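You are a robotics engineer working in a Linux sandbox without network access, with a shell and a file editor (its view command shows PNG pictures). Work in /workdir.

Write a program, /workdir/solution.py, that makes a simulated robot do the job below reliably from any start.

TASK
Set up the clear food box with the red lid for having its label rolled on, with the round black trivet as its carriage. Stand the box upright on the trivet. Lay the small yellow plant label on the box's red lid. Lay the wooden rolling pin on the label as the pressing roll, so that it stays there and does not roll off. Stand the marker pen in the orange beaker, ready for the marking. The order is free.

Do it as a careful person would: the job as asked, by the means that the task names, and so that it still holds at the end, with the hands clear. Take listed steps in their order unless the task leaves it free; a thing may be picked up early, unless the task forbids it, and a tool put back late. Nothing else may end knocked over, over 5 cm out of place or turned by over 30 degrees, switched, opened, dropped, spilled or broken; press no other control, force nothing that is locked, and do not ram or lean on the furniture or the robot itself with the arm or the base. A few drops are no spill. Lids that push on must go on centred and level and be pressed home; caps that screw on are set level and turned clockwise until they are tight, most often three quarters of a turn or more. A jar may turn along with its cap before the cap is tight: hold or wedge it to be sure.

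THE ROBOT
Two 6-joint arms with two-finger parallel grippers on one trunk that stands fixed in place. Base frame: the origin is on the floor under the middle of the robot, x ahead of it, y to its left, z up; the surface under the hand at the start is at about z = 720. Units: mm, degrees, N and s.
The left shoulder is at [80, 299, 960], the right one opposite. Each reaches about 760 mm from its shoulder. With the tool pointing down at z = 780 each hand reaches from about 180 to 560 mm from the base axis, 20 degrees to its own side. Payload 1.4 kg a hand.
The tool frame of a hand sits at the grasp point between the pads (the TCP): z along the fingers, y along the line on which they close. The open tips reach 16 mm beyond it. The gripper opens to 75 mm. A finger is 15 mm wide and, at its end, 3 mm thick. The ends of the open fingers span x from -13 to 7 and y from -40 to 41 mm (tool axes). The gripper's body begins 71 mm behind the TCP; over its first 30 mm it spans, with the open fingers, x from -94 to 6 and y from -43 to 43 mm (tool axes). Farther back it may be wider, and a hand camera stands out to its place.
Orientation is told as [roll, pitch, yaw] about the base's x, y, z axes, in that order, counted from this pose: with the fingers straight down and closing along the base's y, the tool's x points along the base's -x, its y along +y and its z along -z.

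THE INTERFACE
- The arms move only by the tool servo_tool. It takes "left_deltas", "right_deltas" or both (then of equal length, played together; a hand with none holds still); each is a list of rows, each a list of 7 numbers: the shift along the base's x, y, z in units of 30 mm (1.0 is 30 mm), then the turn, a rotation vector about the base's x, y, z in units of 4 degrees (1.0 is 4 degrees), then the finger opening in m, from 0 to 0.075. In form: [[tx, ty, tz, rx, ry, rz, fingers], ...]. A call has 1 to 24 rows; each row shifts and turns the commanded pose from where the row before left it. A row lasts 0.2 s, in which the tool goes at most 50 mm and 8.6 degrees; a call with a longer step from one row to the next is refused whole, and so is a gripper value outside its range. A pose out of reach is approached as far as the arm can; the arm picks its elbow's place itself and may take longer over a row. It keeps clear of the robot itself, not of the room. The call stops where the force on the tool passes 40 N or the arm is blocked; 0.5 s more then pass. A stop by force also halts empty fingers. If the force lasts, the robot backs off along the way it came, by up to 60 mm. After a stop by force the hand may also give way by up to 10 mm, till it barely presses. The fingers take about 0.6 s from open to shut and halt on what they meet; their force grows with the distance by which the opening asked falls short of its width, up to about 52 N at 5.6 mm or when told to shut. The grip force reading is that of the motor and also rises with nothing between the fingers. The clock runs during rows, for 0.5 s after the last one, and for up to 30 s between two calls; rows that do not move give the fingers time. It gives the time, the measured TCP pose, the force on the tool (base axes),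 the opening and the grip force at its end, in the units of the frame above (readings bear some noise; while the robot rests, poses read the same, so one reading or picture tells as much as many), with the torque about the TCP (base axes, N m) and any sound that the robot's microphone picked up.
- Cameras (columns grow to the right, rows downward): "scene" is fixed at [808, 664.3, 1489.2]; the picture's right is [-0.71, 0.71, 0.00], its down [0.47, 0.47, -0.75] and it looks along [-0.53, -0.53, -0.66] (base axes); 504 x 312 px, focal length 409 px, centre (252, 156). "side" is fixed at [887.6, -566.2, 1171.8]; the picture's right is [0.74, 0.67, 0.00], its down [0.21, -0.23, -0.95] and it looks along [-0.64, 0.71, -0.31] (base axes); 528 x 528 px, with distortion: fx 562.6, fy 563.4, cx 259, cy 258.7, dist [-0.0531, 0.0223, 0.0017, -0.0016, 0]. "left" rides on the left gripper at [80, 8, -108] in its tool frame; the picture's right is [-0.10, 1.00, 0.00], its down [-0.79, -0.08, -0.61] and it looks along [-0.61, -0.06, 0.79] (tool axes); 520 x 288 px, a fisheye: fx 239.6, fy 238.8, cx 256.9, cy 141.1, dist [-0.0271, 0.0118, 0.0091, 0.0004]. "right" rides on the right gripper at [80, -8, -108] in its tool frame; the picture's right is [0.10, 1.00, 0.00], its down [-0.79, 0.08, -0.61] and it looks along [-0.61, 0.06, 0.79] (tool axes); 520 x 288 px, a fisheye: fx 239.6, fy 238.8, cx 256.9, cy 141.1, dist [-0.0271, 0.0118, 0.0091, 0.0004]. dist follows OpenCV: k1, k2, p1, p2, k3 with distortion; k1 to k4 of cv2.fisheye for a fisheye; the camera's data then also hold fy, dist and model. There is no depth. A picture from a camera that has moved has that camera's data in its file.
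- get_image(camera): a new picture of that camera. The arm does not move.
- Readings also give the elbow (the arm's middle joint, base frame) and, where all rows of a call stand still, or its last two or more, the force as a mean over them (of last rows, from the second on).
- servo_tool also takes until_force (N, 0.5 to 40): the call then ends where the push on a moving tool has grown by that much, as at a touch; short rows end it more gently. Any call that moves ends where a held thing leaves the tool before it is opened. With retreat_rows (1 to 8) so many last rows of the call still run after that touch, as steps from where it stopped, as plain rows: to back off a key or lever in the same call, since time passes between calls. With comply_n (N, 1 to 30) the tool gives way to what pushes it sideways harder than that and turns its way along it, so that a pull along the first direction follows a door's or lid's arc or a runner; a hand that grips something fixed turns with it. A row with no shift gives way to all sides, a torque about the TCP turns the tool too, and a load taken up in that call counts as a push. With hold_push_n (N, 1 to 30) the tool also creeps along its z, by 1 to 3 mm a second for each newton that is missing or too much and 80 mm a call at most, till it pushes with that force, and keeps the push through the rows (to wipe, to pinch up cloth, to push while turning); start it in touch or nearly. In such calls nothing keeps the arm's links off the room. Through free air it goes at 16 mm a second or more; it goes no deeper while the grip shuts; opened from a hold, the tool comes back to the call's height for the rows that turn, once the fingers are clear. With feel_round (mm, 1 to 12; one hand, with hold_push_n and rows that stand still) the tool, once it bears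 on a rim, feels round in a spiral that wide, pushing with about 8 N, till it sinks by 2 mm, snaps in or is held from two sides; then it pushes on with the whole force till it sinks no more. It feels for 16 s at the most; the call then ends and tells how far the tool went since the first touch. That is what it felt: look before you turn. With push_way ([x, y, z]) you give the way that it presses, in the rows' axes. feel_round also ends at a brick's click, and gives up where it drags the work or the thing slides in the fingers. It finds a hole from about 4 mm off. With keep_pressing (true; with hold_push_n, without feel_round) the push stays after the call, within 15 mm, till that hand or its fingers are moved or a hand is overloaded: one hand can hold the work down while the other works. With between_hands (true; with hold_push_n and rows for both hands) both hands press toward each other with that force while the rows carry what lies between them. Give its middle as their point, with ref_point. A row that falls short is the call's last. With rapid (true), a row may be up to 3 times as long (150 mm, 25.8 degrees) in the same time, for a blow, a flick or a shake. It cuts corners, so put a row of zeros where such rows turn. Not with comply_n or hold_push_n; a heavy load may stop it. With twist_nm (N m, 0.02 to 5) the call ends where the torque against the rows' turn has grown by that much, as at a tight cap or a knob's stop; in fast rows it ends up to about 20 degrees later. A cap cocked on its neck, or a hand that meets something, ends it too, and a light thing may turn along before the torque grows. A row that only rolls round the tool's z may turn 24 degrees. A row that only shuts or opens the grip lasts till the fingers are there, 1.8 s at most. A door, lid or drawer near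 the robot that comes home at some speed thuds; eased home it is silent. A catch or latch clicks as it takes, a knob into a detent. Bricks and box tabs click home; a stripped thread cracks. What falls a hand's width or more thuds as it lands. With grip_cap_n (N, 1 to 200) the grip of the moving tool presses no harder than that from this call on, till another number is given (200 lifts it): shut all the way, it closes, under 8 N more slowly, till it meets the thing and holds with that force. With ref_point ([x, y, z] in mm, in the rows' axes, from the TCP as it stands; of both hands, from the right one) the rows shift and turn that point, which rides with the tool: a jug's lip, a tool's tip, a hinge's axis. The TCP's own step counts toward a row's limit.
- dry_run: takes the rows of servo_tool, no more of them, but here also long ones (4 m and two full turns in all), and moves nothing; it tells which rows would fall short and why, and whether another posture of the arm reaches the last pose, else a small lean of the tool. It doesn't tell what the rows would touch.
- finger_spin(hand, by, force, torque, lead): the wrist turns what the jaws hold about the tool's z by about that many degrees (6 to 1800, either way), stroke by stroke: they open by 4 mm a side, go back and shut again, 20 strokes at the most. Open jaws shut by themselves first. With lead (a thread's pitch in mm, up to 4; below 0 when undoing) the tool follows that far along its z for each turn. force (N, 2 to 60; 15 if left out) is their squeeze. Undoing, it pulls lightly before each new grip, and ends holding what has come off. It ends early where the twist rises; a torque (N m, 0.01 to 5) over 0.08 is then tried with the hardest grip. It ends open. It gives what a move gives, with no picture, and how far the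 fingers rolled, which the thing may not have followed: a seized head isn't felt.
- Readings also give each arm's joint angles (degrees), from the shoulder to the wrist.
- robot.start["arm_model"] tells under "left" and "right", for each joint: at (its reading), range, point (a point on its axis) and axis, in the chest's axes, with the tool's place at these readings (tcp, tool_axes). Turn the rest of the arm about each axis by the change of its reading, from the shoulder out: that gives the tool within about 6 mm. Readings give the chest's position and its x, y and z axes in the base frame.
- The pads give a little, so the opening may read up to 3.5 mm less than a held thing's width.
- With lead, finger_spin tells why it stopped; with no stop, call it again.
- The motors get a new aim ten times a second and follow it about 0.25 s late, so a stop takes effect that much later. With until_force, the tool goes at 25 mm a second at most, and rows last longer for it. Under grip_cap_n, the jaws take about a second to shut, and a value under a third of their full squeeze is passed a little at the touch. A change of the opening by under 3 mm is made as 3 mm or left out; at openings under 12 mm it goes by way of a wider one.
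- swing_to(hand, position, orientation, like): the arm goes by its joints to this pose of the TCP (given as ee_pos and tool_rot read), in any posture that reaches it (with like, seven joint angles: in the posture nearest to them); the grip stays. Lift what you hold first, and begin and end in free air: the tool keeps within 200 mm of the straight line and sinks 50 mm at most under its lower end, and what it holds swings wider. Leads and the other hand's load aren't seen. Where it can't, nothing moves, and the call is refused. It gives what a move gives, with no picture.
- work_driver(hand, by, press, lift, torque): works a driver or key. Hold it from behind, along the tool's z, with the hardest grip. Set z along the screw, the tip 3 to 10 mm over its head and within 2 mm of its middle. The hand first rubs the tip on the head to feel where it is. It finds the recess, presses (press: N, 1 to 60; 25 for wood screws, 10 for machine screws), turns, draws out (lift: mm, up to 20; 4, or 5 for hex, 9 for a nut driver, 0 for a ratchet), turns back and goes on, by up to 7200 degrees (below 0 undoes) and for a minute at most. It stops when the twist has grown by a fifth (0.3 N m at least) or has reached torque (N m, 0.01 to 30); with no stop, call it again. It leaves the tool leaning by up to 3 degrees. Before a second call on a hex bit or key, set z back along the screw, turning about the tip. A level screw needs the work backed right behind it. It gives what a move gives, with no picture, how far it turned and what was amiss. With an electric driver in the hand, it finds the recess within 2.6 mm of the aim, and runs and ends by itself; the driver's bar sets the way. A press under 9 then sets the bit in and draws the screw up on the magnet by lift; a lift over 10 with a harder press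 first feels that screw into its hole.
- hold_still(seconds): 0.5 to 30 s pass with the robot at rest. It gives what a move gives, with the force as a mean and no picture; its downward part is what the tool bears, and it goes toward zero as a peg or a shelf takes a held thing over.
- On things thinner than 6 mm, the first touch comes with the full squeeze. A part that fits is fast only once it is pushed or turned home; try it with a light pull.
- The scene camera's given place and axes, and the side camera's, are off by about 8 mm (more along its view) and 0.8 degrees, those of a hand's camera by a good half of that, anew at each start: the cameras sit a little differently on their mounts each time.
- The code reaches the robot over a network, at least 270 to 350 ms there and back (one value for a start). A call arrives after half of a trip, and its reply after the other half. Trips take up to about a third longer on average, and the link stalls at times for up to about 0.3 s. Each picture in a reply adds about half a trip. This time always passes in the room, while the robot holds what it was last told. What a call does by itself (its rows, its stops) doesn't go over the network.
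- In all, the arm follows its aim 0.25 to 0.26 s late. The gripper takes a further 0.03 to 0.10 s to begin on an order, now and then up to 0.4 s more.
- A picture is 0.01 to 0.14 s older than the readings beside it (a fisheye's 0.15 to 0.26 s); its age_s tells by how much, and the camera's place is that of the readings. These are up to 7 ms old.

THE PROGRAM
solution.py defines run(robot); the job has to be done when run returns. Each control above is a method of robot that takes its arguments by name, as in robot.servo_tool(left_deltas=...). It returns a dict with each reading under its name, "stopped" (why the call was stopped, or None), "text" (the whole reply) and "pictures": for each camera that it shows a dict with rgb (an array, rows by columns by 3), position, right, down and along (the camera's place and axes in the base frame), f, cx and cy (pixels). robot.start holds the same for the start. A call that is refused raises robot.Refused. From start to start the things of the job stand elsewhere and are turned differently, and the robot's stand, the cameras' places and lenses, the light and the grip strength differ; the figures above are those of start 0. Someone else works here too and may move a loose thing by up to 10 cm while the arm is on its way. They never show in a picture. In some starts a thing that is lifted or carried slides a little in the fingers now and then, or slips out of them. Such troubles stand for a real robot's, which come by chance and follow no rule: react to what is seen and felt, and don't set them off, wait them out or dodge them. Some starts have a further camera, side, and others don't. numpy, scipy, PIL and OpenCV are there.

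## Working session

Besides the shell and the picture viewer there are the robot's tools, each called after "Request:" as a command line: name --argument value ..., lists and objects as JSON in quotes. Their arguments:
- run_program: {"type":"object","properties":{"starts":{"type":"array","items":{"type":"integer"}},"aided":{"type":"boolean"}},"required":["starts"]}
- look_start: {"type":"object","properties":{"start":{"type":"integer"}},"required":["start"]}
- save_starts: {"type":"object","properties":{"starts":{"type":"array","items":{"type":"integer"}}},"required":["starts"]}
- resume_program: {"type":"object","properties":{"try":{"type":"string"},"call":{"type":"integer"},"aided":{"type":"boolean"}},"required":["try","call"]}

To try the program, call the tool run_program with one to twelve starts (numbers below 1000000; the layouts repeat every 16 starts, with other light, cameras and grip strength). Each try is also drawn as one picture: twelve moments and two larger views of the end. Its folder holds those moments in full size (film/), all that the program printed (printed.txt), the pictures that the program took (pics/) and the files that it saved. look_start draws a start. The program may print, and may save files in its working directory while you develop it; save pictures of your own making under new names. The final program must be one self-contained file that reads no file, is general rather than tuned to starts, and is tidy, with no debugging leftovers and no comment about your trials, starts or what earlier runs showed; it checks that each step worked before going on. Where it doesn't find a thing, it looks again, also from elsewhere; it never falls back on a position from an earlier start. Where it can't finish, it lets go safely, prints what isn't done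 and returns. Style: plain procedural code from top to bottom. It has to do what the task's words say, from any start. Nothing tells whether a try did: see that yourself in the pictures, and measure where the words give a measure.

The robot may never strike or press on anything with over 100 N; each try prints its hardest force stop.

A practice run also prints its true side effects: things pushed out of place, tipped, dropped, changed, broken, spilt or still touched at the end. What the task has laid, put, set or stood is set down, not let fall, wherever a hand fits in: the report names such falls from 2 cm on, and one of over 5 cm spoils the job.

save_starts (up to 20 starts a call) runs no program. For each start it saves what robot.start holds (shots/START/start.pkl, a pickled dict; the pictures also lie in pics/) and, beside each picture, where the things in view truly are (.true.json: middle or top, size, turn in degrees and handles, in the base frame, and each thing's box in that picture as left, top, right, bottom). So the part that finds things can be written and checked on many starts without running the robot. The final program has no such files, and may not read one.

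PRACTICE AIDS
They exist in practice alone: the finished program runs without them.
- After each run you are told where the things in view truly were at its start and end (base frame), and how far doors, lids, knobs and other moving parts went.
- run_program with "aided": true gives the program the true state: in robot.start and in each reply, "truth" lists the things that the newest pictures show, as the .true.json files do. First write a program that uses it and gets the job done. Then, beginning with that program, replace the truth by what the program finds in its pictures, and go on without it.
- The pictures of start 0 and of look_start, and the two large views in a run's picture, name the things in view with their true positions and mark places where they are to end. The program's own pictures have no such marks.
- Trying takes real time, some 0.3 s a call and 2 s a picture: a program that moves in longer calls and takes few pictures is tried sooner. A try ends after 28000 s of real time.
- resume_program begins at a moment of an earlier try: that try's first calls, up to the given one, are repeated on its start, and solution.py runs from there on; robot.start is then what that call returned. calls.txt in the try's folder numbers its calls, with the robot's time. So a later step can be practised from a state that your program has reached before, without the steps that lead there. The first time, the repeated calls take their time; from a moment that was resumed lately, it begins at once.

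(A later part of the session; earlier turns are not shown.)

```bash
cd /workdir && cat src/c_filter.py src/e_look.py
```

```text
# ---------------------------------------------------------------- the filter

# Six numbers for each of these, with their spread before anything is seen.
SPREAD = {"scene": [7, 7, 7, 0.6, 0.6, 0.6], "side": [7, 7, 7, 0.6, 0.6, 0.6]}
for side in HANDS:
    SPREAD[side + " mount"] = [4.5, 4.5, 4.5, 0.3, 0.3, 0.3]
    SPREAD[side + " offset"] = [1.0, 2.0, 2.0, 2.0, 1.8, 2.5]
    SPREAD[side + " play"] = [0.3, 0.35, 0.35, 0.5, 0.4, 0.4]
SPREAD.update({name: [30, 30, 0.5, 0.2, 0.2, 20] for name in PARTS})
# How a held thing shifts in tool axes: always a little, and more when it slides between the pads.
GIVE = dict.fromkeys(PARTS, [0.5, 0.1, 0.5, 0.2, 0.7, 0.2]) | {"box": [2, 1, 2, 2, 2, 2]}
SLIDE = [8, 1, 8, 1.5, 10, 1.5]
SLOT = {name: np.arange(6) + 6 * k for k, name in enumerate(SPREAD)}


def begin(robot):
    start = robot.start
    take_readings(start)
    world.update(robot=robot, axes={}, lost=set(PARTS), held={}, seen_at={}, detail={},
                 taken_from={}, pen_let_go=False,
                 state=np.zeros(6 * len(SPREAD)),
                 cov=np.diag(np.concatenate(list(SPREAD.values())) ** 2),
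                 arm={hand: read_arm_model(start, hand) for hand in HANDS},
                 gap=dict.fromkeys(HANDS, OPEN), lead=dict.fromkeys(HANDS, np.zeros(6)),
                 force=dict.fromkeys(HANDS, np.zeros(3)),
                 fixed=[name for name in ("scene", "side") if name in start["pictures"]],
                 mount={hand: combine(invert(world["read"][hand]), given_pose(start["pictures"][hand]))
                        for hand in HANDS})


def values(key, state=None):
    return (world["state"] if state is None else state)[SLOT[key]]


def joint_error(hand, state=None):
    return values(hand + " offset", state) + values(hand + " play", state)


def tool_pose(hand, state=None):
    """Where the tool truly is."""
    pose, joints = world["read"][hand], read_joints(hand)
    read, true = forward(hand, joints), forward(hand, joints + joint_error(hand, state))
    return pose[0] + true[0] - read[0], true[1] @ read[1].T @ pose[1]


def true_joints(hand):
    joints = read_joints(hand) + joint_error(hand)
    finer = inverse(hand, tool_pose(hand), joints)
    return joints if finer is None else finer


def thing_pose(name, state=None):
    """Where a thing is.  The filter tells a held thing in the axes of the tool that holds it."""
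    numbers, hand = values(name, state), world["held"].get(name)
    pose = numbers[:3], turn(numbers[3:]) @ world["axes"][name]
    return combine(tool_pose(hand, state), pose) if hand else pose


def set_thing(name, pose, spread=None, hand=None):
    """Forget what was known of a thing and start again from this pose."""
    world["held"].pop(name, None)
    if hand:
        world["held"][name], pose = hand, combine(invert(tool_pose(hand)), pose)
    slot, world["axes"][name] = SLOT[name], pose[1]
    world["state"][slot] = np.r_[pose[0], 0, 0, 0]
    world["cov"][slot, :] = world["cov"][:, slot] = 0
    world["cov"][slot, slot] = np.square(SPREAD[name] if spread is None else spread)
    world["lost"].discard(name)


def loosen(name, spread):
    world["cov"][SLOT[name], SLOT[name]] += np.square(spread)


def fade_play(hand):
    """The play in the joints is known less well the farther they have turned since the last look."""
    joints, slot = read_joints(hand), SLOT[hand + " play"]
    keep = np.exp(-0.15 - np.linalg.norm(joints - world["seen_at"].get(hand, joints)) / 50)
    world["seen_at"][hand] = joints
    world["state"][slot] *= keep
    world["cov"][slot, :] *= keep
    world["cov"][:, slot] *= keep
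    loosen(hand + " play", np.sqrt(1 - keep ** 2) * np.array(SPREAD[hand + " play"]))


# ---------------------------------------------------------------- looking

WORKPLACE = np.array([[200, -480], [800, 600]])
MAY_LIE_ON = {"box": ["trivet"], "label": ["trivet", "box"], "pin": ["trivet", "box"], "pen": ["trivet", "box"]}


def remembered():
    return copy.deepcopy({key: world[key] for key in ("state", "cov", "axes", "lost")})


def match(view, names):
    """Update the filter with those of these things that are in view and match.  Gives their shares."""
    if names:
        _, _, _, owner, shown, _ = edge_model(view, names, world["state"], unknowns=False)
        names = [name for name in names if shown[owner == name].mean() > 0.15]
    if not names:
        return {}
    state, cov, shares = fit_edges(view, names, align(view, names))
    good = [name for name in names if shares[name][0] > 0.4]
    if good and good != names:
        state, cov, better = fit_edges(view, good, align(view, good))
        shares.update(better)
    if good:
        world.update(state=state, cov=cov)
    return shares


def steady_picture(camera):
    """A hand may swing on after a move, unseen by the readings: wait for two pictures that agree."""
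    for _ in range(8):
        picture = world["robot"].get_image(camera=camera)["pictures"][camera]
        grey = np.log(picture["rgb"].astype(np.float32).mean(2) + 20)
        detail = unit((cv2.GaussianBlur(grey, (0, 0), 2) - cv2.GaussianBlur(grey, (0, 0), 6)).ravel())
        last, world["detail"][camera] = world["detail"].get(camera), detail
        if camera not in HANDS or last is not None and detail @ last > 0.99:
            break
    return picture


def take_view(camera):
    picture = steady_picture(camera)
    view = {"camera": camera, "picture": picture, "maps": material_maps(picture["rgb"])}
    if camera in HANDS:
        world["read"][camera] = combine(given_pose(picture), invert(world["mount"][camera]))
        fade_play(camera)
        view["clear"] = clear_pixels(view)
        match(view, ["fingers"])
    return view


def look(hand=None):
    """Take a picture with every camera and learn from them, from this hand's first.  Gives the views."""
    known = sorted(set(PARTS) - world["lost"])
    views = [take_view(camera) for camera in sorted(HANDS, key=lambda other: other != hand) + world["fixed"]]
    for name in known:
        loosen(name, GIVE[name] if name in world["held"] else [0.5, 0.5, 0, 0, 0, 0.4])
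    for view in views:
        view["clear"] = clear_pixels(view)
        view["shares"] = match(view, known)
    return views


def backing(shares, name):
    """The share of a thing's outline that matched in several views; less where little of it shows."""
    matched, shown = np.transpose([some.get(name, (0, 0)) for some in shares])
    return matched @ shown / max(shown.sum(), 0.6)


def search(view, name):
    """The poses at which a thing fits one picture best, whatever was known of it."""
    areas = [(TABLE + HEIGHT[name], *WORKPLACE)] + [(TABLE + 93, *WORKPLACE)] * (name == "label")
    for other in sorted(set(MAY_LIE_ON.get(name, ())) - world["lost"]):
        place = thing_pose(other)[0]
        areas.append((place[2] + TOP + HEIGHT[name], place[:2] - 60, place[:2] + 60))
    kept, found = remembered(), []
    for pose in [pose for area in areas for pose in candidates(view, name, *area)]:
        set_thing(name, pose)
        state, _, shares = fit_edges(view, [name], world["state"])
        found.append((backing([shares], name), thing_pose(name, state)))
    world.update(kept)
    return [pose for worth, pose in sorted(found, key=lambda trial: -trial[0])[:3] if worth > 0.4]


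def guesses(views, name):
    """Poses, each with its spread, to which a thing may have slid or been moved."""
    if name not in world["lost"]:
        yield thing_pose(name), SLIDE if name in world["held"] else [10, 10, 1, 1, 2, 10]
    if name not in world["held"]:
        for view in sorted(views, key=lambda view: view["camera"] in HANDS):
            yield from ((pose, SPREAD[name]) for pose in search(view, name))


def check(views, name):
    """Seek a thing anew unless the views together bear out where it is thought to be."""
    worth, hand = backing([view["shares"] for view in views], name), world["held"].get(name)
    if worth > 0.6:
        return
    best = max(worth + 0.15, 0.5), None
    for pose, spread in guesses(views, name):
        kept = remembered()
        set_thing(name, pose, spread, hand)
        shares = [match(view, [name]) for view in sorted(views, key=lambda view: view["camera"] in HANDS)]
        best = max(best, (backing(shares, name), remembered()), key=lambda trial: trial[0])
        world.update(kept)
        if best[1] and best[0] > 0.7:
            break
    if best[1]:
        world.update(best[1])
    elif worth < 0.3 and not hand:
        world["lost"].add(name)


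def confirm(name, hand=None):
    """Look again, also at what is held.  True if the thing is seen about where it was thought to be."""
    before, views = None if name in world["lost"] else thing_pose(name), look(hand)
    for other in {name: None} | world["held"]:
        check(views, other)
    return bool(before) and name not in world["lost"] and distance(before, thing_pose(name)) < 15


def beaker_filled(views):
    """Whether something that is not orange shows in the beaker's mouth."""
    mouth = carried(thing_pose("beaker"), upright(*[(56, radius) for radius in range(8, 38, 4)]))
    shares = []
    for view in views:
        eye = camera_pose(view)
        pixels = project(view, eye, mouth)[None]
        clear = sample(view["clear"], pixels) > 0.9
        if clear.mean() > 0.5 and unit(eye[0] - mouth.mean(0))[2] > 0.2:
            suits = sample_material(view["maps"], pixels, list(MATERIALS).index("orange"))[1]
            shares.append((suits[clear] < 0.1).mean())
    return max(shares, default=0) > 0.06
```

```bash
cd /workdir && cat src/d_vision.py; cat dev.py
```

```text
# ---------------------------------------------------------------- pictures

def given_pose(picture):
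    axes = np.array([picture["right"], picture["down"], picture["along"]], float).T
    return np.array(picture["position"], float), squared(axes)


def material_maps(rgb):
    """For each material, side by side: how much each pixel stands out as it, and whether its shade suits."""
    red, green, blue = np.moveaxis(cv2.GaussianBlur(rgb.astype(np.float32), (0, 0), 0.7), 2, 0)
    total = red + green + blue + 45
    bright, greenness, warmth = np.log(total), (2 * green - red - blue) / total, (red - blue) / total
    colour = np.dstack([bright, greenness, warmth, np.maximum(bright - 6.1, 0)])
    maps = []
    for contrast, shades, leeway in MATERIALS.values():
        levels, greens, warms = np.transpose(shades)
        miss = np.linalg.norm([(bright - np.clip(bright, levels[0], levels[-1])) / 0.2,
                               (greenness - np.interp(bright, levels, greens)) / leeway[0],
                               (warmth - np.interp(bright, levels, warms)) / leeway[1]], axis=0)
        maps.append(np.dstack([colour @ contrast, np.clip(2.5 - 1.5 * miss, 0, 1)]))
    return np.hstack(maps).astype(np.float32)


def camera_pose(view, state=None):
    camera = view["camera"]
    if camera in HANDS:
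        error, pose = values(camera + " mount", state), world["mount"][camera]
    else:
        error, pose = values(camera, state), given_pose(view["picture"])
    pose = pose[0] + error[:3], turn(error[3:]) @ pose[1]
    return combine(tool_pose(camera, state), pose) if camera in HANDS else pose


def project(view, eye, points):
    picture = view["picture"]
    x, y, z = np.moveaxis((points - eye[0]) @ eye[1], -1, 0)
    k = picture.get("dist")
    if picture.get("model") == "fisheye":
        radius = np.hypot(x, y) + 1e-9
        angle = np.arctan2(radius, z)
        scale = angle * np.polyval([*k[::-1], 1], np.minimum(angle, 1.4) ** 2) / radius
        a, b = x * scale, y * scale
    else:
        a, b = x / np.maximum(z, 1), y / np.maximum(z, 1)
        if k is not None:
            r2 = np.minimum(a * a + b * b, 1.0)
            scale = np.polyval([k[4], k[1], k[0], 1], r2)
            a, b = (a * scale + 2 * k[2] * a * b + k[3] * (r2 + 2 * a * a),
                    b * scale + k[2] * (r2 + 2 * b * b) + 2 * k[3] * a * b)
    return np.stack([picture["f"] * a + picture["cx"] - 0.5,
                     picture.get("fy", picture["f"]) * b + picture["cy"] - 0.5], -1)


def sample(image, pixels):
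    pixels = pixels.astype(np.float32)
    return cv2.remap(image, pixels[..., 0], pixels[..., 1], cv2.INTER_LINEAR)


def sample_material(maps, pixels, material):
    width = maps.shape[1] // len(MATERIALS)
    columns = np.clip(pixels[..., 0], 0, width - 1) + width * material
    return np.moveaxis(sample(maps, np.stack([columns, pixels[..., 1]], -1)), -1, 0)


def along_line(line, count, eye):
    """Points on a line of corners that look evenly spaced from the eye, and its direction at each."""
    steps, ranges = np.diff(line, axis=0), np.linalg.norm(line - eye, axis=1)
    run = np.r_[0, np.cumsum(np.linalg.norm(np.diff(unit(line - eye), axis=0), axis=1))]
    at = (np.arange(count) + 0.5) * run[-1] / count
    k = np.searchsorted(run, at) - 1
    before, after = (at - run[k]) * ranges[k], (run[k + 1] - at) * ranges[k + 1]
    return line[k] + steps[k] * (before / (before + after))[:, None], unit(steps[k])


def outline(corners, eye):
    """The closed line round a convex part as seen from `eye`."""
    rays = corners - eye
    ahead = unit(unit(rays).mean(0))
    across = unit(np.cross(ahead, [0.3, 0.9, 0.1]))
    flat = rays @ np.array([across, np.cross(ahead, across)]).T / np.maximum(rays @ ahead, 1)[:, None]
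    order = cv2.convexHull((1000 * flat).astype(np.float32), returnPoints=False)[:, 0]
    return corners[np.r_[order, order[0]]]


def edges(name, pose, eye):
    """Points on a thing's outline, the inward direction at each and its material's number."""
    eye = pose[1].T @ (eye - pose[0])
    lines = [outline(corners, eye) for _, corners, _ in PARTS[name]]
    walls = [unit(np.cross(line[:-1] - eye, np.diff(line, axis=0))) for line in lines]
    found = []
    for k, (material, _, count) in enumerate(PARTS[name]):
        points, way = along_line(lines[k], count, eye)
        inward = unit(np.cross(points - eye, way))
        free = np.ones(count, bool)
        for wall in walls[:k] + walls[k + 1:]:
            free &= ((points - inward - eye) @ wall.T).min(1) < 0
        found.append(np.c_[points, inward, np.full(count, list(MATERIALS).index(material))][free])
    found = np.vstack(found)
    return found[:, :3], found[:, 3:6], found[:, 6]


def finger_edges(gap, eye):
    line = FINGER_EDGE + [0, gap / 2, 0]
    tip = [along_line(line[4:6], 2, eye), along_line(line, 30, eye)]
    points, way = np.vstack([t[0] for t in tip]), np.vstack([t[1] for t in tip])
    points, way = np.vstack([points, points * [1, -1, 1]]), np.vstack([way, way * [-1, 1, -1]])
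    return points, unit(np.cross(points - eye, way)), np.full(len(points), list(MATERIALS).index("finger"))


def clear_pixels(view):
    """1 where the picture shows the room, 0 at its border and where it shows the robot."""
    picture, camera, eye = view["picture"], view["camera"], camera_pose(view)
    clear = np.zeros(picture["rgb"].shape[:2], np.float32)
    clear[3:-3, 3:-3] = 1
    rows, columns = np.indices(clear.shape)
    clear[np.hypot(columns - picture["cx"], rows - picture["cy"]) > 1.06 * picture["f"]] = 0
    for hand in HANDS:
        solids = hand_solids(round(read_gap(hand)))[:4 if hand == camera else None]
        bodies = [carried(tool_pose(hand), corners) for corners, _ in solids]
        if camera not in HANDS:
            points, cube = chain(hand, read_joints(hand))[1], block(*[(-30, 30)] * 3)
            bodies += [np.vstack([a + cube, b + cube]) for a, b in zip(points[1:3], points[2:4])]
        for corners in bodies:
            line = along_line(outline(corners, eye[0]), 100, eye[0])[0]
            if hand == camera or ((line - eye[0]) @ eye[1][:, 2]).min() > 20:
                line = project(view, eye, line).round().astype(np.int32)
                cv2.fillPoly(clear, [line], 0)
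                cv2.polylines(clear, [line], True, 0, 5)
    return clear


def edge_model(view, names, state, unknowns=True):
    """The edges of these things (and of the fingers) as a function of the state, made linear.

    Gives their pixels, inward normals, materials and owners, which of them are in view,
    and the pixels' derivatives.
    """
    camera, eye = view["camera"], camera_pose(view, state)[0]

    def frame(name, at):
        return tool_pose(camera, at) if name == "fingers" else thing_pose(name, at)

    def points(at, step=0.0):
        return np.vstack([carried(frame(name, at), f[0] + step * f[1]) for name, f in zip(names, found)])

    def pixels(at, step=0.0):
        return project(view, camera_pose(view, at), points(at, step))

    found = [finger_edges(read_gap(camera), world["mount"][camera][0]) if name == "fingers"
             else edges(name, frame(name, state), eye) for name in names]
    owner = np.concatenate([[name] * len(f[0]) for name, f in zip(names, found)])
    here, places = pixels(state), points(state)
    shown = (owner == "fingers") | (sample(view["clear"], here[None])[0] > 0.9)
    for other in set(world["axes"]) - world["lost"]:
        for _, planes in SOLIDS[other]:
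            shown &= (owner == other) | ~screened(places + UP, eye, frame(other, state), planes)
    slopes = np.zeros((*here.shape, len(state)))
    for key in SLOT if unknowns else ():
        if key.split()[0] in (camera, *names, *map(world["held"].get, names)):
            for k in SLOT[key]:
                slopes[..., k] = (pixels(state + 0.01 * np.eye(len(state))[k]) - here) / 0.01
    return here, unit(pixels(state, 0.1) - here), np.hstack([f[2] for f in found]), owner, shown, slopes


def nearest_edges(view, pixels, normals, material, reach):
    """How far along its normal each edge lies in the picture, and how clear it is (0 to 1)."""
    steps = np.arange(-reach - 1.5, reach + 1.75, 0.5)
    likeness, suits = sample_material(view["maps"], pixels[:, None] + steps[:, None] * normals[:, None],
                                      material[:, None])
    rise, steps = likeness[:, 4:] - likeness[:, :-4], steps[2:-2]
    suits = 0.2 + 0.8 * np.maximum(suits[:, 5:-1], suits[:, 6:])
    peak = suits * (rise[:, 1:-1] >= rise[:, :-2]) * (rise[:, 1:-1] > rise[:, 2:])
    worth = peak * np.tanh(rise[:, 1:-1]) * np.exp(-0.5 * (steps[1:-1] / reach) ** 2)
    n, k = np.arange(len(pixels)), worth.argmax(1)
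    before, top, after = rise[n, k], rise[n, k + 1], rise[n, k + 2]
    fine = 0.25 * (before - after) / np.minimum(before - 2 * top + after, -1e-6)
    return steps[k + 1] + np.clip(fine, -0.5, 0.5), peak[n, k] * np.clip(np.tanh(2.5 * top), 0, 1)


def align(view, names):
    """Draw many states from the filter's spread and give the one whose edges fit best."""
    state, random = world["state"], np.random.default_rng(0)
    pixels, normals, material, owner, shown, slopes = edge_model(view, names, state)
    covered = ~shown & (sample(view["clear"], pixels[None])[0] > 0.9)
    root = np.linalg.cholesky(world["cov"])
    moves = slopes.reshape(-1, len(state)) @ root
    best = np.zeros((1, len(state)))
    for blur, scale in ((5, 1.0), (3.5, 0.45), (2.5, 0.25), (1.5, 0.12)):
        draws = best[random.integers(len(best), size=3000)] + scale * random.normal(size=(3000, len(state)))
        at = pixels + (draws @ moves.T).reshape(len(draws), -1, 2)
        maps = cv2.GaussianBlur(view["maps"], (0, 0), blur / 2)
        inner, suits = sample_material(maps, at + blur * normals, material)
        outer = sample_material(maps, at - blur * normals, material)[0]
        clear = np.where(owner == "fingers", shown, sample(view["clear"], at) * ~covered)
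        fit = (np.tanh(inner - outer) * (0.2 + suits) * clear).sum(1)
        best = draws[np.argsort(-fit)[:12]]
    return state + root @ best[0]


def fit_edges(view, names, state, reaches=(6, 4, 3, 2)):
    """One update of the filter, begun at `state`.

    Gives the new state and covariance, and for each thing the share of its visible outline
    that matched and the share that is visible.
    """
    prior = np.linalg.inv(world["cov"])
    for reach in reaches:
        pixels, normals, material, owner, shown, slopes = edge_model(view, names, state)
        slopes = np.einsum("nck,nc->nk", slopes, normals)
        offset, clarity = nearest_edges(view, pixels, normals, material, reach)
        step = np.zeros(len(state))
        for _ in range(5):
            weight = shown * clarity / (1 + ((offset - slopes @ step) * 3 / reach) ** 2) / 2.5
            information = prior + slopes.T @ (slopes * weight[:, None])
            step = np.linalg.solve(information, slopes.T @ (weight * offset)
                                   + prior @ (world["state"] - state))
        state = state + step
    matched = shown * clarity * (np.abs(offset - slopes @ step) < 1.3)
    shares = {name: (matched[owner == name].sum() / max(shown[owner == name].sum(), 1),
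                     shown[owner == name].mean()) for name in names}
    return state, np.linalg.inv(information), shares


def candidates(view, name, z, low, high):
    """The likeliest poses of a thing lying at height z between two corners of the table."""
    eye, pitch, cells = camera_pose(view), 3.0, 40
    margin = int(1.3 * max(np.abs(corners).max() for _, corners, _ in PARTS[name]) / pitch) + 24
    grid = (np.arange(cells + 2 * margin) - margin - cells // 2) * pitch
    found = []
    for x, y in itertools.product(*[np.arange(a + 60, b + 59, 120) for a, b in zip(low, high)]):
        middle = np.array([x, y, z])
        pixels = project(view, eye, middle + np.dstack(np.meshgrid(grid, grid, [0], indexing="ij")))
        clear = sliding_window_view(sample(view["clear"], pixels) > 0.9, (cells, cells))
        if not clear[margin, margin].any():
            continue
        maps = {k: sliding_window_view(sample_material(view["maps"], pixels, k).copy(), (cells, cells), (1, 2))
                for k in {list(MATERIALS).index(part[0]) for part in PARTS[name]}}
        depth = np.clip(1.5 * np.linalg.norm(middle - eye[0]) / view["picture"]["f"], 3.5, 5)
        for angle in HEADINGS[name]:
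            pose = (middle, turn([0, 0, angle]))
            points, inward, material = edges(name, pose, eye[0])
            rays = carried(pose, np.array([points + depth * inward, points - depth * inward])) - eye[0]
            spots = (eye[0] + rays * (z - eye[0][2]) / np.minimum(rays[..., 2:], -1) - middle)[..., :2]
            spots = np.clip(np.round(spots / pitch).astype(int) + margin, 0, 2 * margin)
            fit, count = 0, 0
            for k, (likeness, suits) in maps.items():
                inner, outer = (tuple(s.T) for s in spots[:, material == k])
                shown = clear[inner] & clear[outer]
                fit += (np.tanh(likeness[inner] - likeness[outer]) * (0.2 + 0.8 * suits[inner]) * shown).sum(0)
                count += shown.sum(0)
            fit = fit / np.maximum(count, 0.7 * len(points))
            i, j = np.unravel_index(fit.argmax(), fit.shape)
            found.append((fit[i, j], middle + [grid[margin + i], grid[margin + j], 0], pose[1]))
    best = []
    for fit, place, axes in sorted(found, key=lambda f: -f[0]):
        if fit > 0.15 and len(best) < 4 and all(np.linalg.norm(place - p) > 15 or axes[:, 0] @ a[:, 0] < 0
                                                for p, a in best):
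            best.append((place, axes))
    return best


# ---- development hooks (appended to the program for practice runs only)
import pickle, time as _time, traceback as _tb
np.set_printoptions(precision=1,suppress=True,linewidth=200)
_NAMES={'lid':'box','trivet':'trivet','orange beaker':'beaker','plant label':'label','marker pen':'pen','rolling pin':'pin'}
def truths(L): return {_NAMES[t['name']]:(np.array(t['centre']),turn([0,0,t['yaw']+(90 if t['name']=='plant label' else 0)]),t.get('tilt')) for t in L or [] if t['name'] in _NAMES and (t['name']!='lid' or abs(t['size'][0]-170)<3)}
_LOG=[];_AIM={};_MOV=[];_TXT=open('dev.txt','w');_T={}
def say(*a):
    print(*a,file=_TXT,flush=True)
def snapshot(): return copy.deepcopy({k:({a:b for a,b in v.items() if a not in('pictures','truth','arm_model')} if k=='reply' else v) for k,v in world.items() if k!='robot'})
class Spy:
    def __init__(s,r): s.r=r;s.start=r.start;s.Refused=r.Refused;s.n=0
    def get_image(s,**k):
        r=s.r.get_image(**k);s.n+=1;s.pic=r['pictures'][k['camera']];_T.update(truths(r.get('truth')));s.truth=truths(r.get('truth'));return r
    def __getattr__(s,name):
        def f(**k):
            r=getattr(s.r,name)(**k);s.n+=1
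            for h in HANDS:
                a=_AIM.setdefault(h,(np.array(s.start[h+'_ee_pos']),from_angles(*s.start[h+'_tool_rot'])@FINGERS_DOWN))
                for row in k.get(h+'_deltas',[]): a=(a[0]+30*np.array(row[:3]),turn(4*np.array(row[3:6]))@a[1])
                if r['stopped'] and h+'_deltas' in k: a=(np.array(r[h+'_ee_pos']),from_angles(*r[h+'_tool_rot'])@FINGERS_DOWN)
                _AIM[h]=a
            _MOV.append(dict(n=s.n,k=k,aim=dict(_AIM),r={a:b for a,b in r.items() if a not in('pictures','truth')}))
            hs=[h for h in HANDS if h+'_deltas' in k] or HANDS
            who='<'.join(x.name for x in _tb.extract_stack()[-2:-7:-1] if x.name not in('run','play','_run','<module>'))
            say(f"#{s.n} t={r['clock']:.0f} {who}",{a:b for a,b in k.items() if 'deltas' not in a} or '',len(k.get(hs[0]+'_deltas',[])),' | '.join(f"{h[0]} {np.array(r[h+'_ee_pos'])} F{np.array(r.get(h+'_mean force',r[h+'_ft_force']))} gap {r[h+'_finger_gap']} g{r[h+'_grip_force']:.0f}" for h in hs),'STOP '+r['stopped'] if r['stopped'] else '',[ (a,b) for a,b in r.items() if 'sound' in a or 'short' in a or 'note' in a] or '')
            extra=[l for l in r['text'].split('\n') if l.strip() and not l.startswith(('clock','left_','right_','chest','left joints allow','right joints allow','stopped'))]
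            if extra: say('      text:',extra)
            return r
        return f
_look=look
def _err(n):
    if n in world['lost']: return 'LOST'
    if n not in _T: return ''
    e=thing_pose(n)[0]-_T[n][0]
    if n!='trivet' and 'trivet' in _T and 'trivet' not in world['lost'] and 0: e[:2]-=(thing_pose('trivet')[0]-_T['trivet'][0])[:2]
    return str(np.round(e).astype(int).tolist()).replace(' ','')
def look(hand=None):
    before=snapshot();t=_time.process_time();_T.clear();views=_look(hand);R=world['robot']
    _LOG.append(dict(n=R.n,pics={v['camera']:v['picture'] for v in views},before=before,after=snapshot(),truth=dict(_T),shares={v['camera']:v['shares'] for v in views},hand=hand))
    say(f'#{R.n} look {_time.process_time()-t:.0f}s '+' '.join(f"{n}{'*'*(n in world['held'])}:{backing([v['shares'] for v in views],n):.2f}{_err(n)}" for n in PARTS if n not in world['lost']))
    return views
_check=check
def check(views,name):
    t=_time.process_time();old=None if name in world['lost'] else thing_pose(name);_check(views,name);_LOG[-1]['after']=snapshot()
    new=None if name in world['lost'] else thing_pose(name)
    if (old is None)!=(new is None) or old is not None and distance(old,new)>0: say(f'     check {name} {_time.process_time()-t:.0f}s CHANGED',None if old is None else old[0],'->',None if new is None else new[0],_err(name))
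    elif _time.process_time()-t>2: say(f'     check {name} {_time.process_time()-t:.0f}s same',_err(name))
def _tell(f):
    def g(*a,**k):
        t=_time.process_time();r=f(*a,**k)
        if f.__name__ in('best_setting',) and _tb.extract_stack()[-2].name!='carry': return r
        say(f'  >> {f.__name__}',[x for x in a if isinstance(x,str)],f'{_time.process_time()-t:.0f}s',(r[0] if isinstance(r,tuple) else r));return r
    return g
for _f in 'best_grip best_setting better_rest take put carry carry_box beaker_filled'.split(): globals()[_f]=_tell(globals()[_f])
_run=run
def run(robot):
    try: _run(Spy(robot))
    except Exception: say(_tb.format_exc());print(_tb.format_exc()[-600:])
    finally: pickle.dump(_MOV,open('mov.pkl','wb'));pickle.dump(_LOG,open('log.pkl','wb'));say('cpu',_time.process_time())
```

```bash
cd /workdir && cat brief.py t_plan.py t_plan2.py t_mc.py t_why.py hist.py; ls runs | tail -30
```

```text
"""python3 brief.py RUN: short account of each try of a run"""
import sys,glob,re
for d in sorted(glob.glob(f'/workdir/runs/{sys.argv[1]}*')):
    print('==',d.split('/')[-1],open(d+'/printed.txt').read().strip()[-300:])
    L=open(d+'/dev.txt').read().split('\n');out=[]
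    for i,l in enumerate(L):
        if 'CHANGED' in l and 'None ->' in l and i<14: continue
        if l.startswith('  >>'):
            if any(k in l for k in('best_grip','carry','beaker_filled')) and 'False' not in l and 'grip' not in l: continue
            out.append(re.sub(r"[\[\]']|(\.\d\d)\d+",lambda m:m.group(1) or '',l[5:]).replace('best_',''))
        elif 'CHANGED' in l or 'STOP' in l or 'Traceback' in l or 'Error' in l: out.append('\n   '+re.sub(' +',' ',l)[:220]+'\n  ')
        elif 'text:' in l: out.append('\n   '+L[i-1][:40]+l.strip()[:200]+'\n  ')
        elif l.startswith('cpu'): out.append(l[:8])
    print('  ',' | '.join(out))
import pickle,sys,time,json,glob,numpy as np,itertools
import core as C
from core import *
np.set_printoptions(precision=1,suppress=True,linewidth=200)
NAMES={'lid':'box','trivet':'trivet','orange beaker':'beaker','plant label':'label','marker pen':'pen','rolling pin':'pin'}
class R: pass
def setup(s):
    r=R();r.start=pickle.load(open(f'shots/{s}/start.pkl','rb'));begin(r)
    for f in glob.glob(f'shots/{s}/pics/*.true.json'):
        for t in json.load(open(f))['things']:
            if t['name'] in NAMES and (t['name']!='lid' or abs(t['size'][0]-170)<3):
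                set_thing(NAMES[t['name']],(np.array(t['centre']),turn([0,0,t['yaw']+(90 if t['name']=='plant label' else 0)])))
if __name__=='__main__':
  for s in range(16):
    setup(s);box=thing_pose('box');goal=(thing_pose('trivet')[0]+68.5*UP,box[1]);around=obstacles(['box'])
    print(s,box[0],thing_pose('pen')[0],round(heading(thing_pose('pen')[1][:,0])),thing_pose('beaker')[0])
    for hand,out in (('left',1),('right',-1)):
        end=np.sign(box[1][1,0])*out;line=''
        for t,l,w in ((90,15,24),(90,30,24),(60,40,18),(45,45,10),(30,50,0),(45,55,0),(0,50,0)):
            axes=leaning((180 if end>0 else 0)+out*t,l,-out*w);h=(np.array([end*88.5,0,-7])-axes@[-9,0,10],axes)
            poses=[backed(combine(p,h),b) for p,b in ((box,0),(box,100),(shifted(box,40*UP),0),(shifted(goal,22*UP),0),(goal,0),(goal,70))]
            e=ease(hand,poses,0,around);q=inverse(hand,poses[2])
            line+=' %5.2f/%2.0f/%2.0f'%(e,q[2] if q is not None else 0,min(hand_room(p,0,around) for p in poses))
        print('   ',hand[0],line)
import os
os.environ['OMP_NUM_THREADS']='1';os.environ['OPENBLAS_NUM_THREADS']='1'
from t_plan import *
def desc(A): 
    z=A[:,2];return 'tilt %2.0f->%4.0f cam %4.0f'%(np.degrees(np.arccos(-z[2])),heading(z),heading(A[:,0]))
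for s in map(int,sys.argv[1:]):
    setup(s);line=f'{s:2d} '
    for name in ('pen','label','pin'):
        if name=='label': set_thing('box',(thing_pose('trivet')[0]+68.5*UP,thing_pose('box')[1]))
        t=time.time();h,hold=best_grip(name)
        if h is None: line+=f'| {name} NONE ';continue
        w=ease_of(h,name,thing_pose(name),hold,50)
        w2,st=best_setting(h,name,hold)
        world['taken_from'][name]=thing_pose(name)
        if name=='pen' and w2<FAIR:
            world['read'][h]=combine(thing_pose(name),hold);set_thing(name,thing_pose(name),None,h);rest=better_rest(h,name)
            line+=f'(regrasp {w:.2f} {w2:.2f} {rest and (rest[0],round(heading(rest[1][:,0])))})'
            set_thing(name,rest or world['taken_from'][name]);h,hold=best_grip(name);w=ease_of(h,name,thing_pose(name),hold,50);w2,st=best_setting(h,name,hold)
        g=combine(thing_pose(SUPPORT[name]),st)
        line+=f'| {name} {h[0]} {w:.2f} {w2:.2f} '+(f'{desc(combine(thing_pose(name),hold)[1])} / {desc(combine(g,hold)[1])}' if name=='pen' else '')+f' {time.time()-t:.0f}s '
        set_thing(name,g)
    print(line,flush=True)
import os
os.environ['OMP_NUM_THREADS']='1';os.environ['OPENBLAS_NUM_THREADS']='1'
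from t_plan import *
rng=np.random.default_rng(int(sys.argv[2]));name=sys.argv[1]
def moved(s,name):
    while True:
        setup(s);p,a=thing_pose(name);q=(p+rng.uniform(50,100)*level(rng.uniform(0,360)),turn([0,0,rng.uniform(-30,30)*(name in('pen','box','pin'))])@a)
        bx=thing_pose('box')[0][0]
        far=carried(q,np.vstack([s_[0] for s_ in SOLIDS[name]]))
        if name=='box' and far[:,0].max()>bx+112 or name=='trivet' and far[:,0].max()>bx+190 or far[:,0].min()<bx-195: continue
        if clearance(q,SOLIDS[name],obstacles([name,'table']))>8: set_thing(name,q);return q
out=[]
for s in range(16):
    line=f'{s:2d}'
    for k in range(int(sys.argv[3])):
        q=moved(s,name)
        if name in('pen','pin'):
            w=max(ease_of(h,name,q,hold,50) for hold in grips(name) for h in HANDS)
        elif name=='beaker':
            w=max(best_setting(h,'pen',hold)[0] for hold in grips('pen')[:6:2] for h in HANDS)
        else:
            home=thing_pose('box');tg=lambda r:(thing_pose('trivet')[0]+(68.5+r)*UP,home[1])
            def rate(hand,hold):
                poses=[combine(b,hold) for b in (home,shifted(home,35*UP),tg(20),tg(0))]
                return ease(hand,poses+[backed(poses[0],100),backed(poses[-1],60)],0,['box'])
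            w=min(max(rate(h,hold) for hold in lid_grips(h)) for h in HANDS)
        out.append(w);line+=f' {w:5.2f}'+(f'({q[0][0]:.0f},{q[0][1]:.0f},{heading(q[1][:,0]):.0f})' if w<0.3 else '')
    print(line,flush=True)
out=np.array(out);print(name,'share <0:',(out<0).mean(),'<0.3:',(out<0.3).mean(),'<0.55:',(out<.55).mean())
from t_plan import *
BN='fingerA fingerB slides body camera wrist'.split()
def why(hand,pose,gap,touched):
    q=inverse(hand,pose)
    if q is None: return 'noIK'
    out=[f'c{comfort(hand,q):.2f}']
    for nm in ['table','robot','stand',*PARTS]:
        ar=obstacles([x for x in ['table','robot','stand',*PARTS] if x!=nm])
        for k,b in enumerate(hand_solids(gap)):
            if k<2 and nm in touched: continue
            c=clearance(pose,[b],ar)
            if c<(14 if k<2 else 18): out.append(f'{BN[k]}-{nm}:{c:.0f}')
    return ' '.join(out)
if __name__=='__main__':
  for s,xy in ((0,(508,86)),(14,(511,57)),(10,(626,35))):
    setup(s);set_thing('trivet',(np.r_[xy,729.],np.eye(3)));home=thing_pose('box');print(s,thing_pose('label')[0])
    for hand in HANDS:
        for hold in lid_grips(hand):
            print('  ',hand,why(hand,combine((thing_pose('trivet')[0]+68.5*UP,home[1]),hold),0,['box']))
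"""python3 hist.py RUN thing: true pose of a thing whenever it changed"""
import sys
from show import *
for d in sorted(glob.glob(f'/workdir/runs/{sys.argv[1]}*')):
  L=load(d)
  for n in sys.argv[2:]:
    last=None;out=[]
    for e in L:
        if n in e['truth']:
            p,a,t=e['truth'][n];v=np.r_[p,heading(a[:,0]),t or 0].round().astype(int)
            if last is None or np.abs(v-last).max()>1: out.append(f"#{e['n']}{v.tolist()}".replace(' ',''));last=v
    print(d.split('/')[-1],n,' '.join(out))
010_start11
010_start2
011_start11
011_start2
012_start11
012_start2
012_start5
013_start11
013_start2
014_start11
014_start2
015_start11
015_start2
016_start0
016_start4
017_start0
017_start4
017_start8
017_start9
018_start11
018_start12
018_start13
018_start2
018_start5
018_start9
019_start0
020_start9
r3_2
r3_5
r3_8
```

View /workdir/start0/pics/000_scene.png

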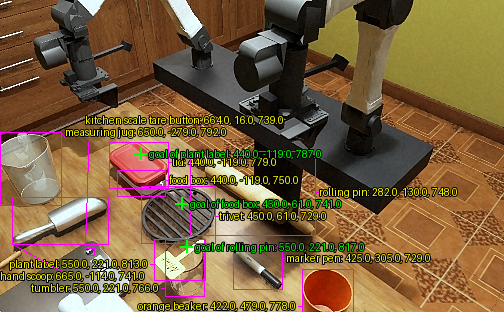

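```bash
cd /workdir && python3 brief.py 018 && head -c 3000 runs/020_start9/printed.txt; ls runs/018_start2
```

```text
== 018_start11 Done.
   grip pen 4s right | take right, pen 7s True | setting right, pen 0s -1.46 | better_rest right, pen 3s 413.9  95.4 729.  | put right, pen 5s True | grip pen 4s right | take right, pen 6s True | setting right, pen 0s 0.75 | put right, pen, beaker 8s True | grip label 0s left | take left, label 6s True | setting left, label 0s 0.80 | put left, label, box 7s True | grip pin 0s right | take right, pin 7s True | setting right, pin 0s 0.98 | put right, pin, box 7s True | cpu 118.
== 018_start12 Done.
   grip pen 1s left | take left, pen 10s True | setting left, pen 0s -1.13 | better_rest left, pen 4s 405.8 227.3 729.1 | put left, pen 8s True | 
    check beaker 0s CHANGED [450.8 364.5 777.1] -> [507. 347. 777.1] [-1,4,-1]
   | grip pen 3s left | take left, pen 6s True | setting left, pen 0s 0.81 | 
   #105 t=168 travel<put<g<carry 24 l [415.8 175.5 845.5] F[ 0.3 -0.5 -0.5] gap 0.0 g43 STOP stopped in row 7 (left hand): the held thing left the tool; the commanded pose is now the measured one 
   | put left, pen, beaker 1s False | 
    check pen 2s CHANGED None -> [410.5 217.6 729. ] [0,4,-1]
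   | grip pen 2s left | take left, pen 6s True | setting left, pen 0s -1.23 | better_rest left, pen 2s 410.6 217.8 728.9 | put left, pen 6s True | grip pen 4s left | take left, pen 6s True | setting left, pen 0s 0.80 | put left, pen, beaker 8s True | grip label 0s left | take left, label 6s True | setting left, label 0s 0.99 | put left, label, box 5s True | 
    check box 0s CHANGED [454.4 42.1 797.7] -> [460.9 40.8 797.8] [1,2,1]
   | grip pin 0s left | take left, pin 7s True | setting left, pin 0s 0.92 | 
   #422 t=620 travel<put<g<carry 18 l [314.3 36.5 843.6] F[-2. -0.2 -0.2] gap 0.0 g42 STOP stopped in row 5 (left hand): the held thing left the tool; the commanded pose is now the measured one 
   | put left, pin, box 0s False | 
    check pin 4s CHANGED None -> [290.5 46. 747.9] [1,1,0]
   | grip pin 0s left | take left, pin 7s True | setting left, pin 0s 0.94 | put left, pin, box 8s True | cpu 169.
== 018_start13 Not done: the marker pen does not stand in the beaker
   grip pen 2s left | take left, pen 6s True | setting left, pen 0s -2.80 | better_rest left, pen 2s 533.7 250.  728.9 | put left, pen 5s True | grip pen 1s left | 
    check pen 3s CHANGED [535.1 249.9 729.1] -> [617.6 294.1 728.8] [14,-1,0]
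   | take left, pen 6s False | grip pen 0s None | grip pen 0s None | grip pen 0s None | grip label 0s left | take left, label 7s True | setting left, label 0s 0.90 | put left, label, box 6s True | 
    check box 0s CHANGED [565.7 -9.7 797.1] -> [558.3 -13.7 797.7] [9,-4,1]
   | grip pin 0s right | take right, pin 7s True | setting right, pin 0s 0.98 | 
   #307 t=451 exert<put<g<carry  8 r [538.2text: ['heard: pop']
   | put right, pin, box 8s True | 
   #308 t=453 grip<draw_back<carry<g  6 r [text: ['heard: snap']
   | cpu 93.2
== 018_start2 Done.
   grip pen 3s left | take left, pen 7s True | setting left, pen 0s -1.42 | better_rest left, pen 2s 471.3 216.8 729.2 | put left, pen 6s True | grip pen 1s left | 
    check pen 3s CHANGED [472.5 215.7 729.7] -> [504.4 172.3 729.1] [-5,0,0]
   | take left, pen 7s False | grip pen 1s left | take left, pen 6s True | setting left, pen 0s 0.81 | put left, pen, beaker 10s True | grip label 0s left | take left, label 30s True | setting left, label 0s 0.94 | 
    check label 0s CHANGED [484.1 -50.6 867.1] -> [484.5 -50.6 864. ] [-7,-4,-2]
   | put left, label, box 8s True | 
    check box 0s CHANGED [493.7 -17.1 797.1] -> [487.4 -18.3 797.6] [-6,-2,1]
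   | grip pin 0s right | take right, pin 7s True | setting right, pin 0s 0.94 | put right, pin, box 7s True | cpu 154.
== 018_start5 Done.
   grip pen 2s left | take left, pen 7s True | setting left, pen 0s 0.81 | put left, pen, beaker 8s True | grip label 0s left | take left, label 6s True | setting left, label 0s 0.90 | 
    check label 0s CHANGED [ 489. -122.9 845.4] -> [ 490.2 -122.2 842.7] [-2,0,-2]
   | put left, label, box 7s True | grip pin 0s right | take right, pin 40s True | setting right, pin 0s 0.98 | put right, pin, box 8s True | cpu 126.
== 018_start9 Done.
   grip pen 4s left | take left, pen 7s True | setting left, pen 0s 0.81 | 
   #41 t=71 travel<put<g<carry 24 l [428.6 204.4 855.7] F[-0.1 -0.6 -0.6] gap 0.0 g41 STOP stopped in row 5 (left hand): the held thing left the tool; the commanded pose is now the measured one 
   | put left, pen, beaker 1s False | 
    check pen 3s CHANGED None -> [433.4 241.2 729.1] [-3,-2,0]
   | grip pen 2s left | 
   #77 t=128 glide<take<g<carry 9 l [424.3 186.2 788.2] F[ 0.5 -0.2 0.4] gap 0.0 g11 STOP stopped in row 7 (left hand): the held thing left the tool; the commanded pose is now the measured one 
   | 
    check pen 0s CHANGED [430.5 242.1 771.2] -> [436.7 238.5 732.6] [0,-2,5]
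   | take left, pen 7s False | 
    check pen 3s CHANGED None -> [434.1 237.5 729.2] [-3,-2,1]
   | grip pen 2s left | take left, pen 6s True | setting left, pen 0s 0.88 | put left, pen, beaker 7s True | grip label 0s left | take left, label 6s True | setting left, label 0s 0.99 | put left, label, box 7s True | grip pin 0s left | take left, pin 7s True | setting left, pin 0s 0.94 | 
   #358 t=504 exert<put<g<carry  8 l [456.6text: ['heard: pop']
   | put left, pin, box 8s True | 
   #359 t=506 grip<draw_back<carry<g  6 l [text: ['heard: snap']
   | cpu 127.
down [457.0, 12.1, 842.8] [22.7, 0.0, -91.8] [-2.2, 1.4, -3.8] [-0.06, 0.02, -0.09] 
down [457.1, 12.2, 842.7] [22.7, 0.0, -91.8] [0.0, -0.5, -2.5] [-0.11, 0.1, -0.03] 
down [456.6, 11.7, 842.4] [22.7, 0.0, -91.8] [-2.9, 4.2, -1.2] [-0.15, 0.1, -0.08] 
down [457.5, 12.2, 842.6] [22.7, -0.1, -91.7] [3.3, -2.8, -0.8] [-0.05, 0.11, -0.06] 
down [457.6, 11.9, 842.3] [22.8, -0.1, -91.8] [1.3, -2.2, 1.0] [-0.16, 0.22, -0.04] 
down [457.7, 11.8, 842.3] [22.9, -0.1, -91.8] [2.0, -1.6, 1.3] [-0.17, 0.24, -0.12] 
down [458.1, 11.7, 841.5] [23.0, -0.2, -91.7] [1.1, -3.5, 0.5] [-0.13, 0.24, -0.12] ['heard: pop']
down [458.3, 11.8, 841.4] [23.2, -0.2, -91.7] [1.3, -2.2, 2.6] [-0.13, 0.24, -0.09] 
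down [458.5, 11.7, 841.4] [23.3, -0.2, -91.7] [1.2, -1.9, 3.1] [-0.16, 0.22, -0.1] 
up [458.8, 11.9, 841.3] [23.4, -0.2, -91.7] [-0.6, 0.0, 1.8] [-0.12, 0.19, -0.04] 
up [458.8, 11.7, 841.5] [23.4, -0.3, -91.7] [0.5, -1.2, 0.5] [-0.14, 0.17, -0.06] 
up [458.9, 11.7, 841.6] [23.4, -0.3, -91.7] [-1.3, 1.3, 1.0] [-0.1, 0.15, -0.09] 
up [459.0, 11.7, 841.7] [23.5, -0.3, -91.7] [-1.0, 1.9, -0.8] [-0.12, 0.08, -0.04] 
up [459.0, 11.8, 842.0] [23.5, -0.3, -91.7] [-3.6, 3.6, -2.9] [-0.19, -0.04, -0.05] 
up [459.1, 11.9, 842.0] [23.5, -0.3, -91.7] [-1.9, 2.7, -2.7] [-0.07, 0.02, -0.03] ['heard: snap']
up [459.0, 11.7, 842.0] [23.5, -0.3, -91.7] [-4.2, 4.4, -2.7] [-0.12, -0.04, -0.02] 
up [458.3, 11.8, 842.3] [23.3, -0.2, -91.7] [-3.6, 3.8, -4.6] [-0.05, -0.1, -0.01] 
up [456.8, 13.0, 842.6] [22.9, 0.2, -91.7] [-3.5, 5.1, -4.7] [-0.03, -0.07, -0.03] 
down [457.1, 13.4, 842.4] [22.9, 0.2, -91.7] [-0.8, 2.6, -2.4] [-0.01, 0.02, 0.01] 
down [457.2, 13.4, 842.4] [22.9, 0.2, -91.7] [-4.2, 3.2, -3.0] [-0.09, 0.0, -0.01] 
down [457.4, 13.6, 842.0] [22.9, 0.2, -91.6] [-2.2, 0.8, -1.9] [-0.03, 0.04, -0.06] 
down [457.3, 13.3, 842.0] [22.9, 0.2, -91.6] [-0.6, 0.1, -0.9] [-0.09, 0.09, -0.04] 
x+ [458.1, 13.4, 841.8] [22.9, 0.2, -91.6] [-5.3, 5.3, -1.5] [-0.07, 0.0, -0.03] 
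x+ [460.1, 13.3, 841.6] [23.0, 0.1, -91.5] [-9.2, 6.5, -2.9] [-0.12, -0.01, 0.03] 
x+ [463.6, 12.5, 841.9] [23.2, 0.1, -91.4] [-6.4, 4.4, -2.0] [-0.13, -0.02, 0.01] 
x+ [466.5, 11.7, 841.9] [23.2, 0.1, -91.4] [-7.4, 4.4, -1.7] [-0.11, -0.05, 0.06] 
x- [466.4, 11.5, 842.1] [23.2, 0.0, -91.4] [-0.7, -1.2, -0.7] [-0.08, 0.13, 0.0] 
x- [466.2, 10.8, 841.9] [23.4, -0.1, -91.5] [3.0, -3.7, -0.2] [-0.17, 0.16, -0.08] 
x- [465.1, 10.2, 842.0] [23.7, -0.3, -91.6] [1.9, -2.3, -0.1] [-0.1, 0.15, -0.04] 
x- [464.7, 10.0, 842.2] [24.1, -0.4, -91.6] [3.1, -4.1, -0.2] [0.0, 0.1, 0.02] 
y+ [465.1, 11.6, 842.6] [24.4, -0.4, -91.6] [6.1, -7.7, -1.3] [0.11, 0.13, 0.04] 
y+ [464.7, 13.2, 842.4] [24.6, -0.4, -91.7] [4.4, -5.4, -1.7] [0.14, 0.07, 0.05] 
y+ [463.9, 15.0, 842.1] [24.7, -0.4, -92.0] [3.8, -4.2, -2.0] [0.13, 0.04, -0.01] 
y+ [462.7, 17.1, 842.2] [24.8, -0.3, -92.1] [3.9, -5.0, -1.8] [0.05, 0.02, 0.02] 
y- [462.5, 17.0, 842.0] [24.7, -0.3, -92.1] [-0.1, -0.1, -3.3] [-0.01, -0.1, -0.03] 
y- [460.9, 17.7, 842.1] [24.4, -0.2, -91.6calls.txt
dev.txt
film
film.png
log.pkl
mov.pkl
pics
printed.txt
solution.py
```

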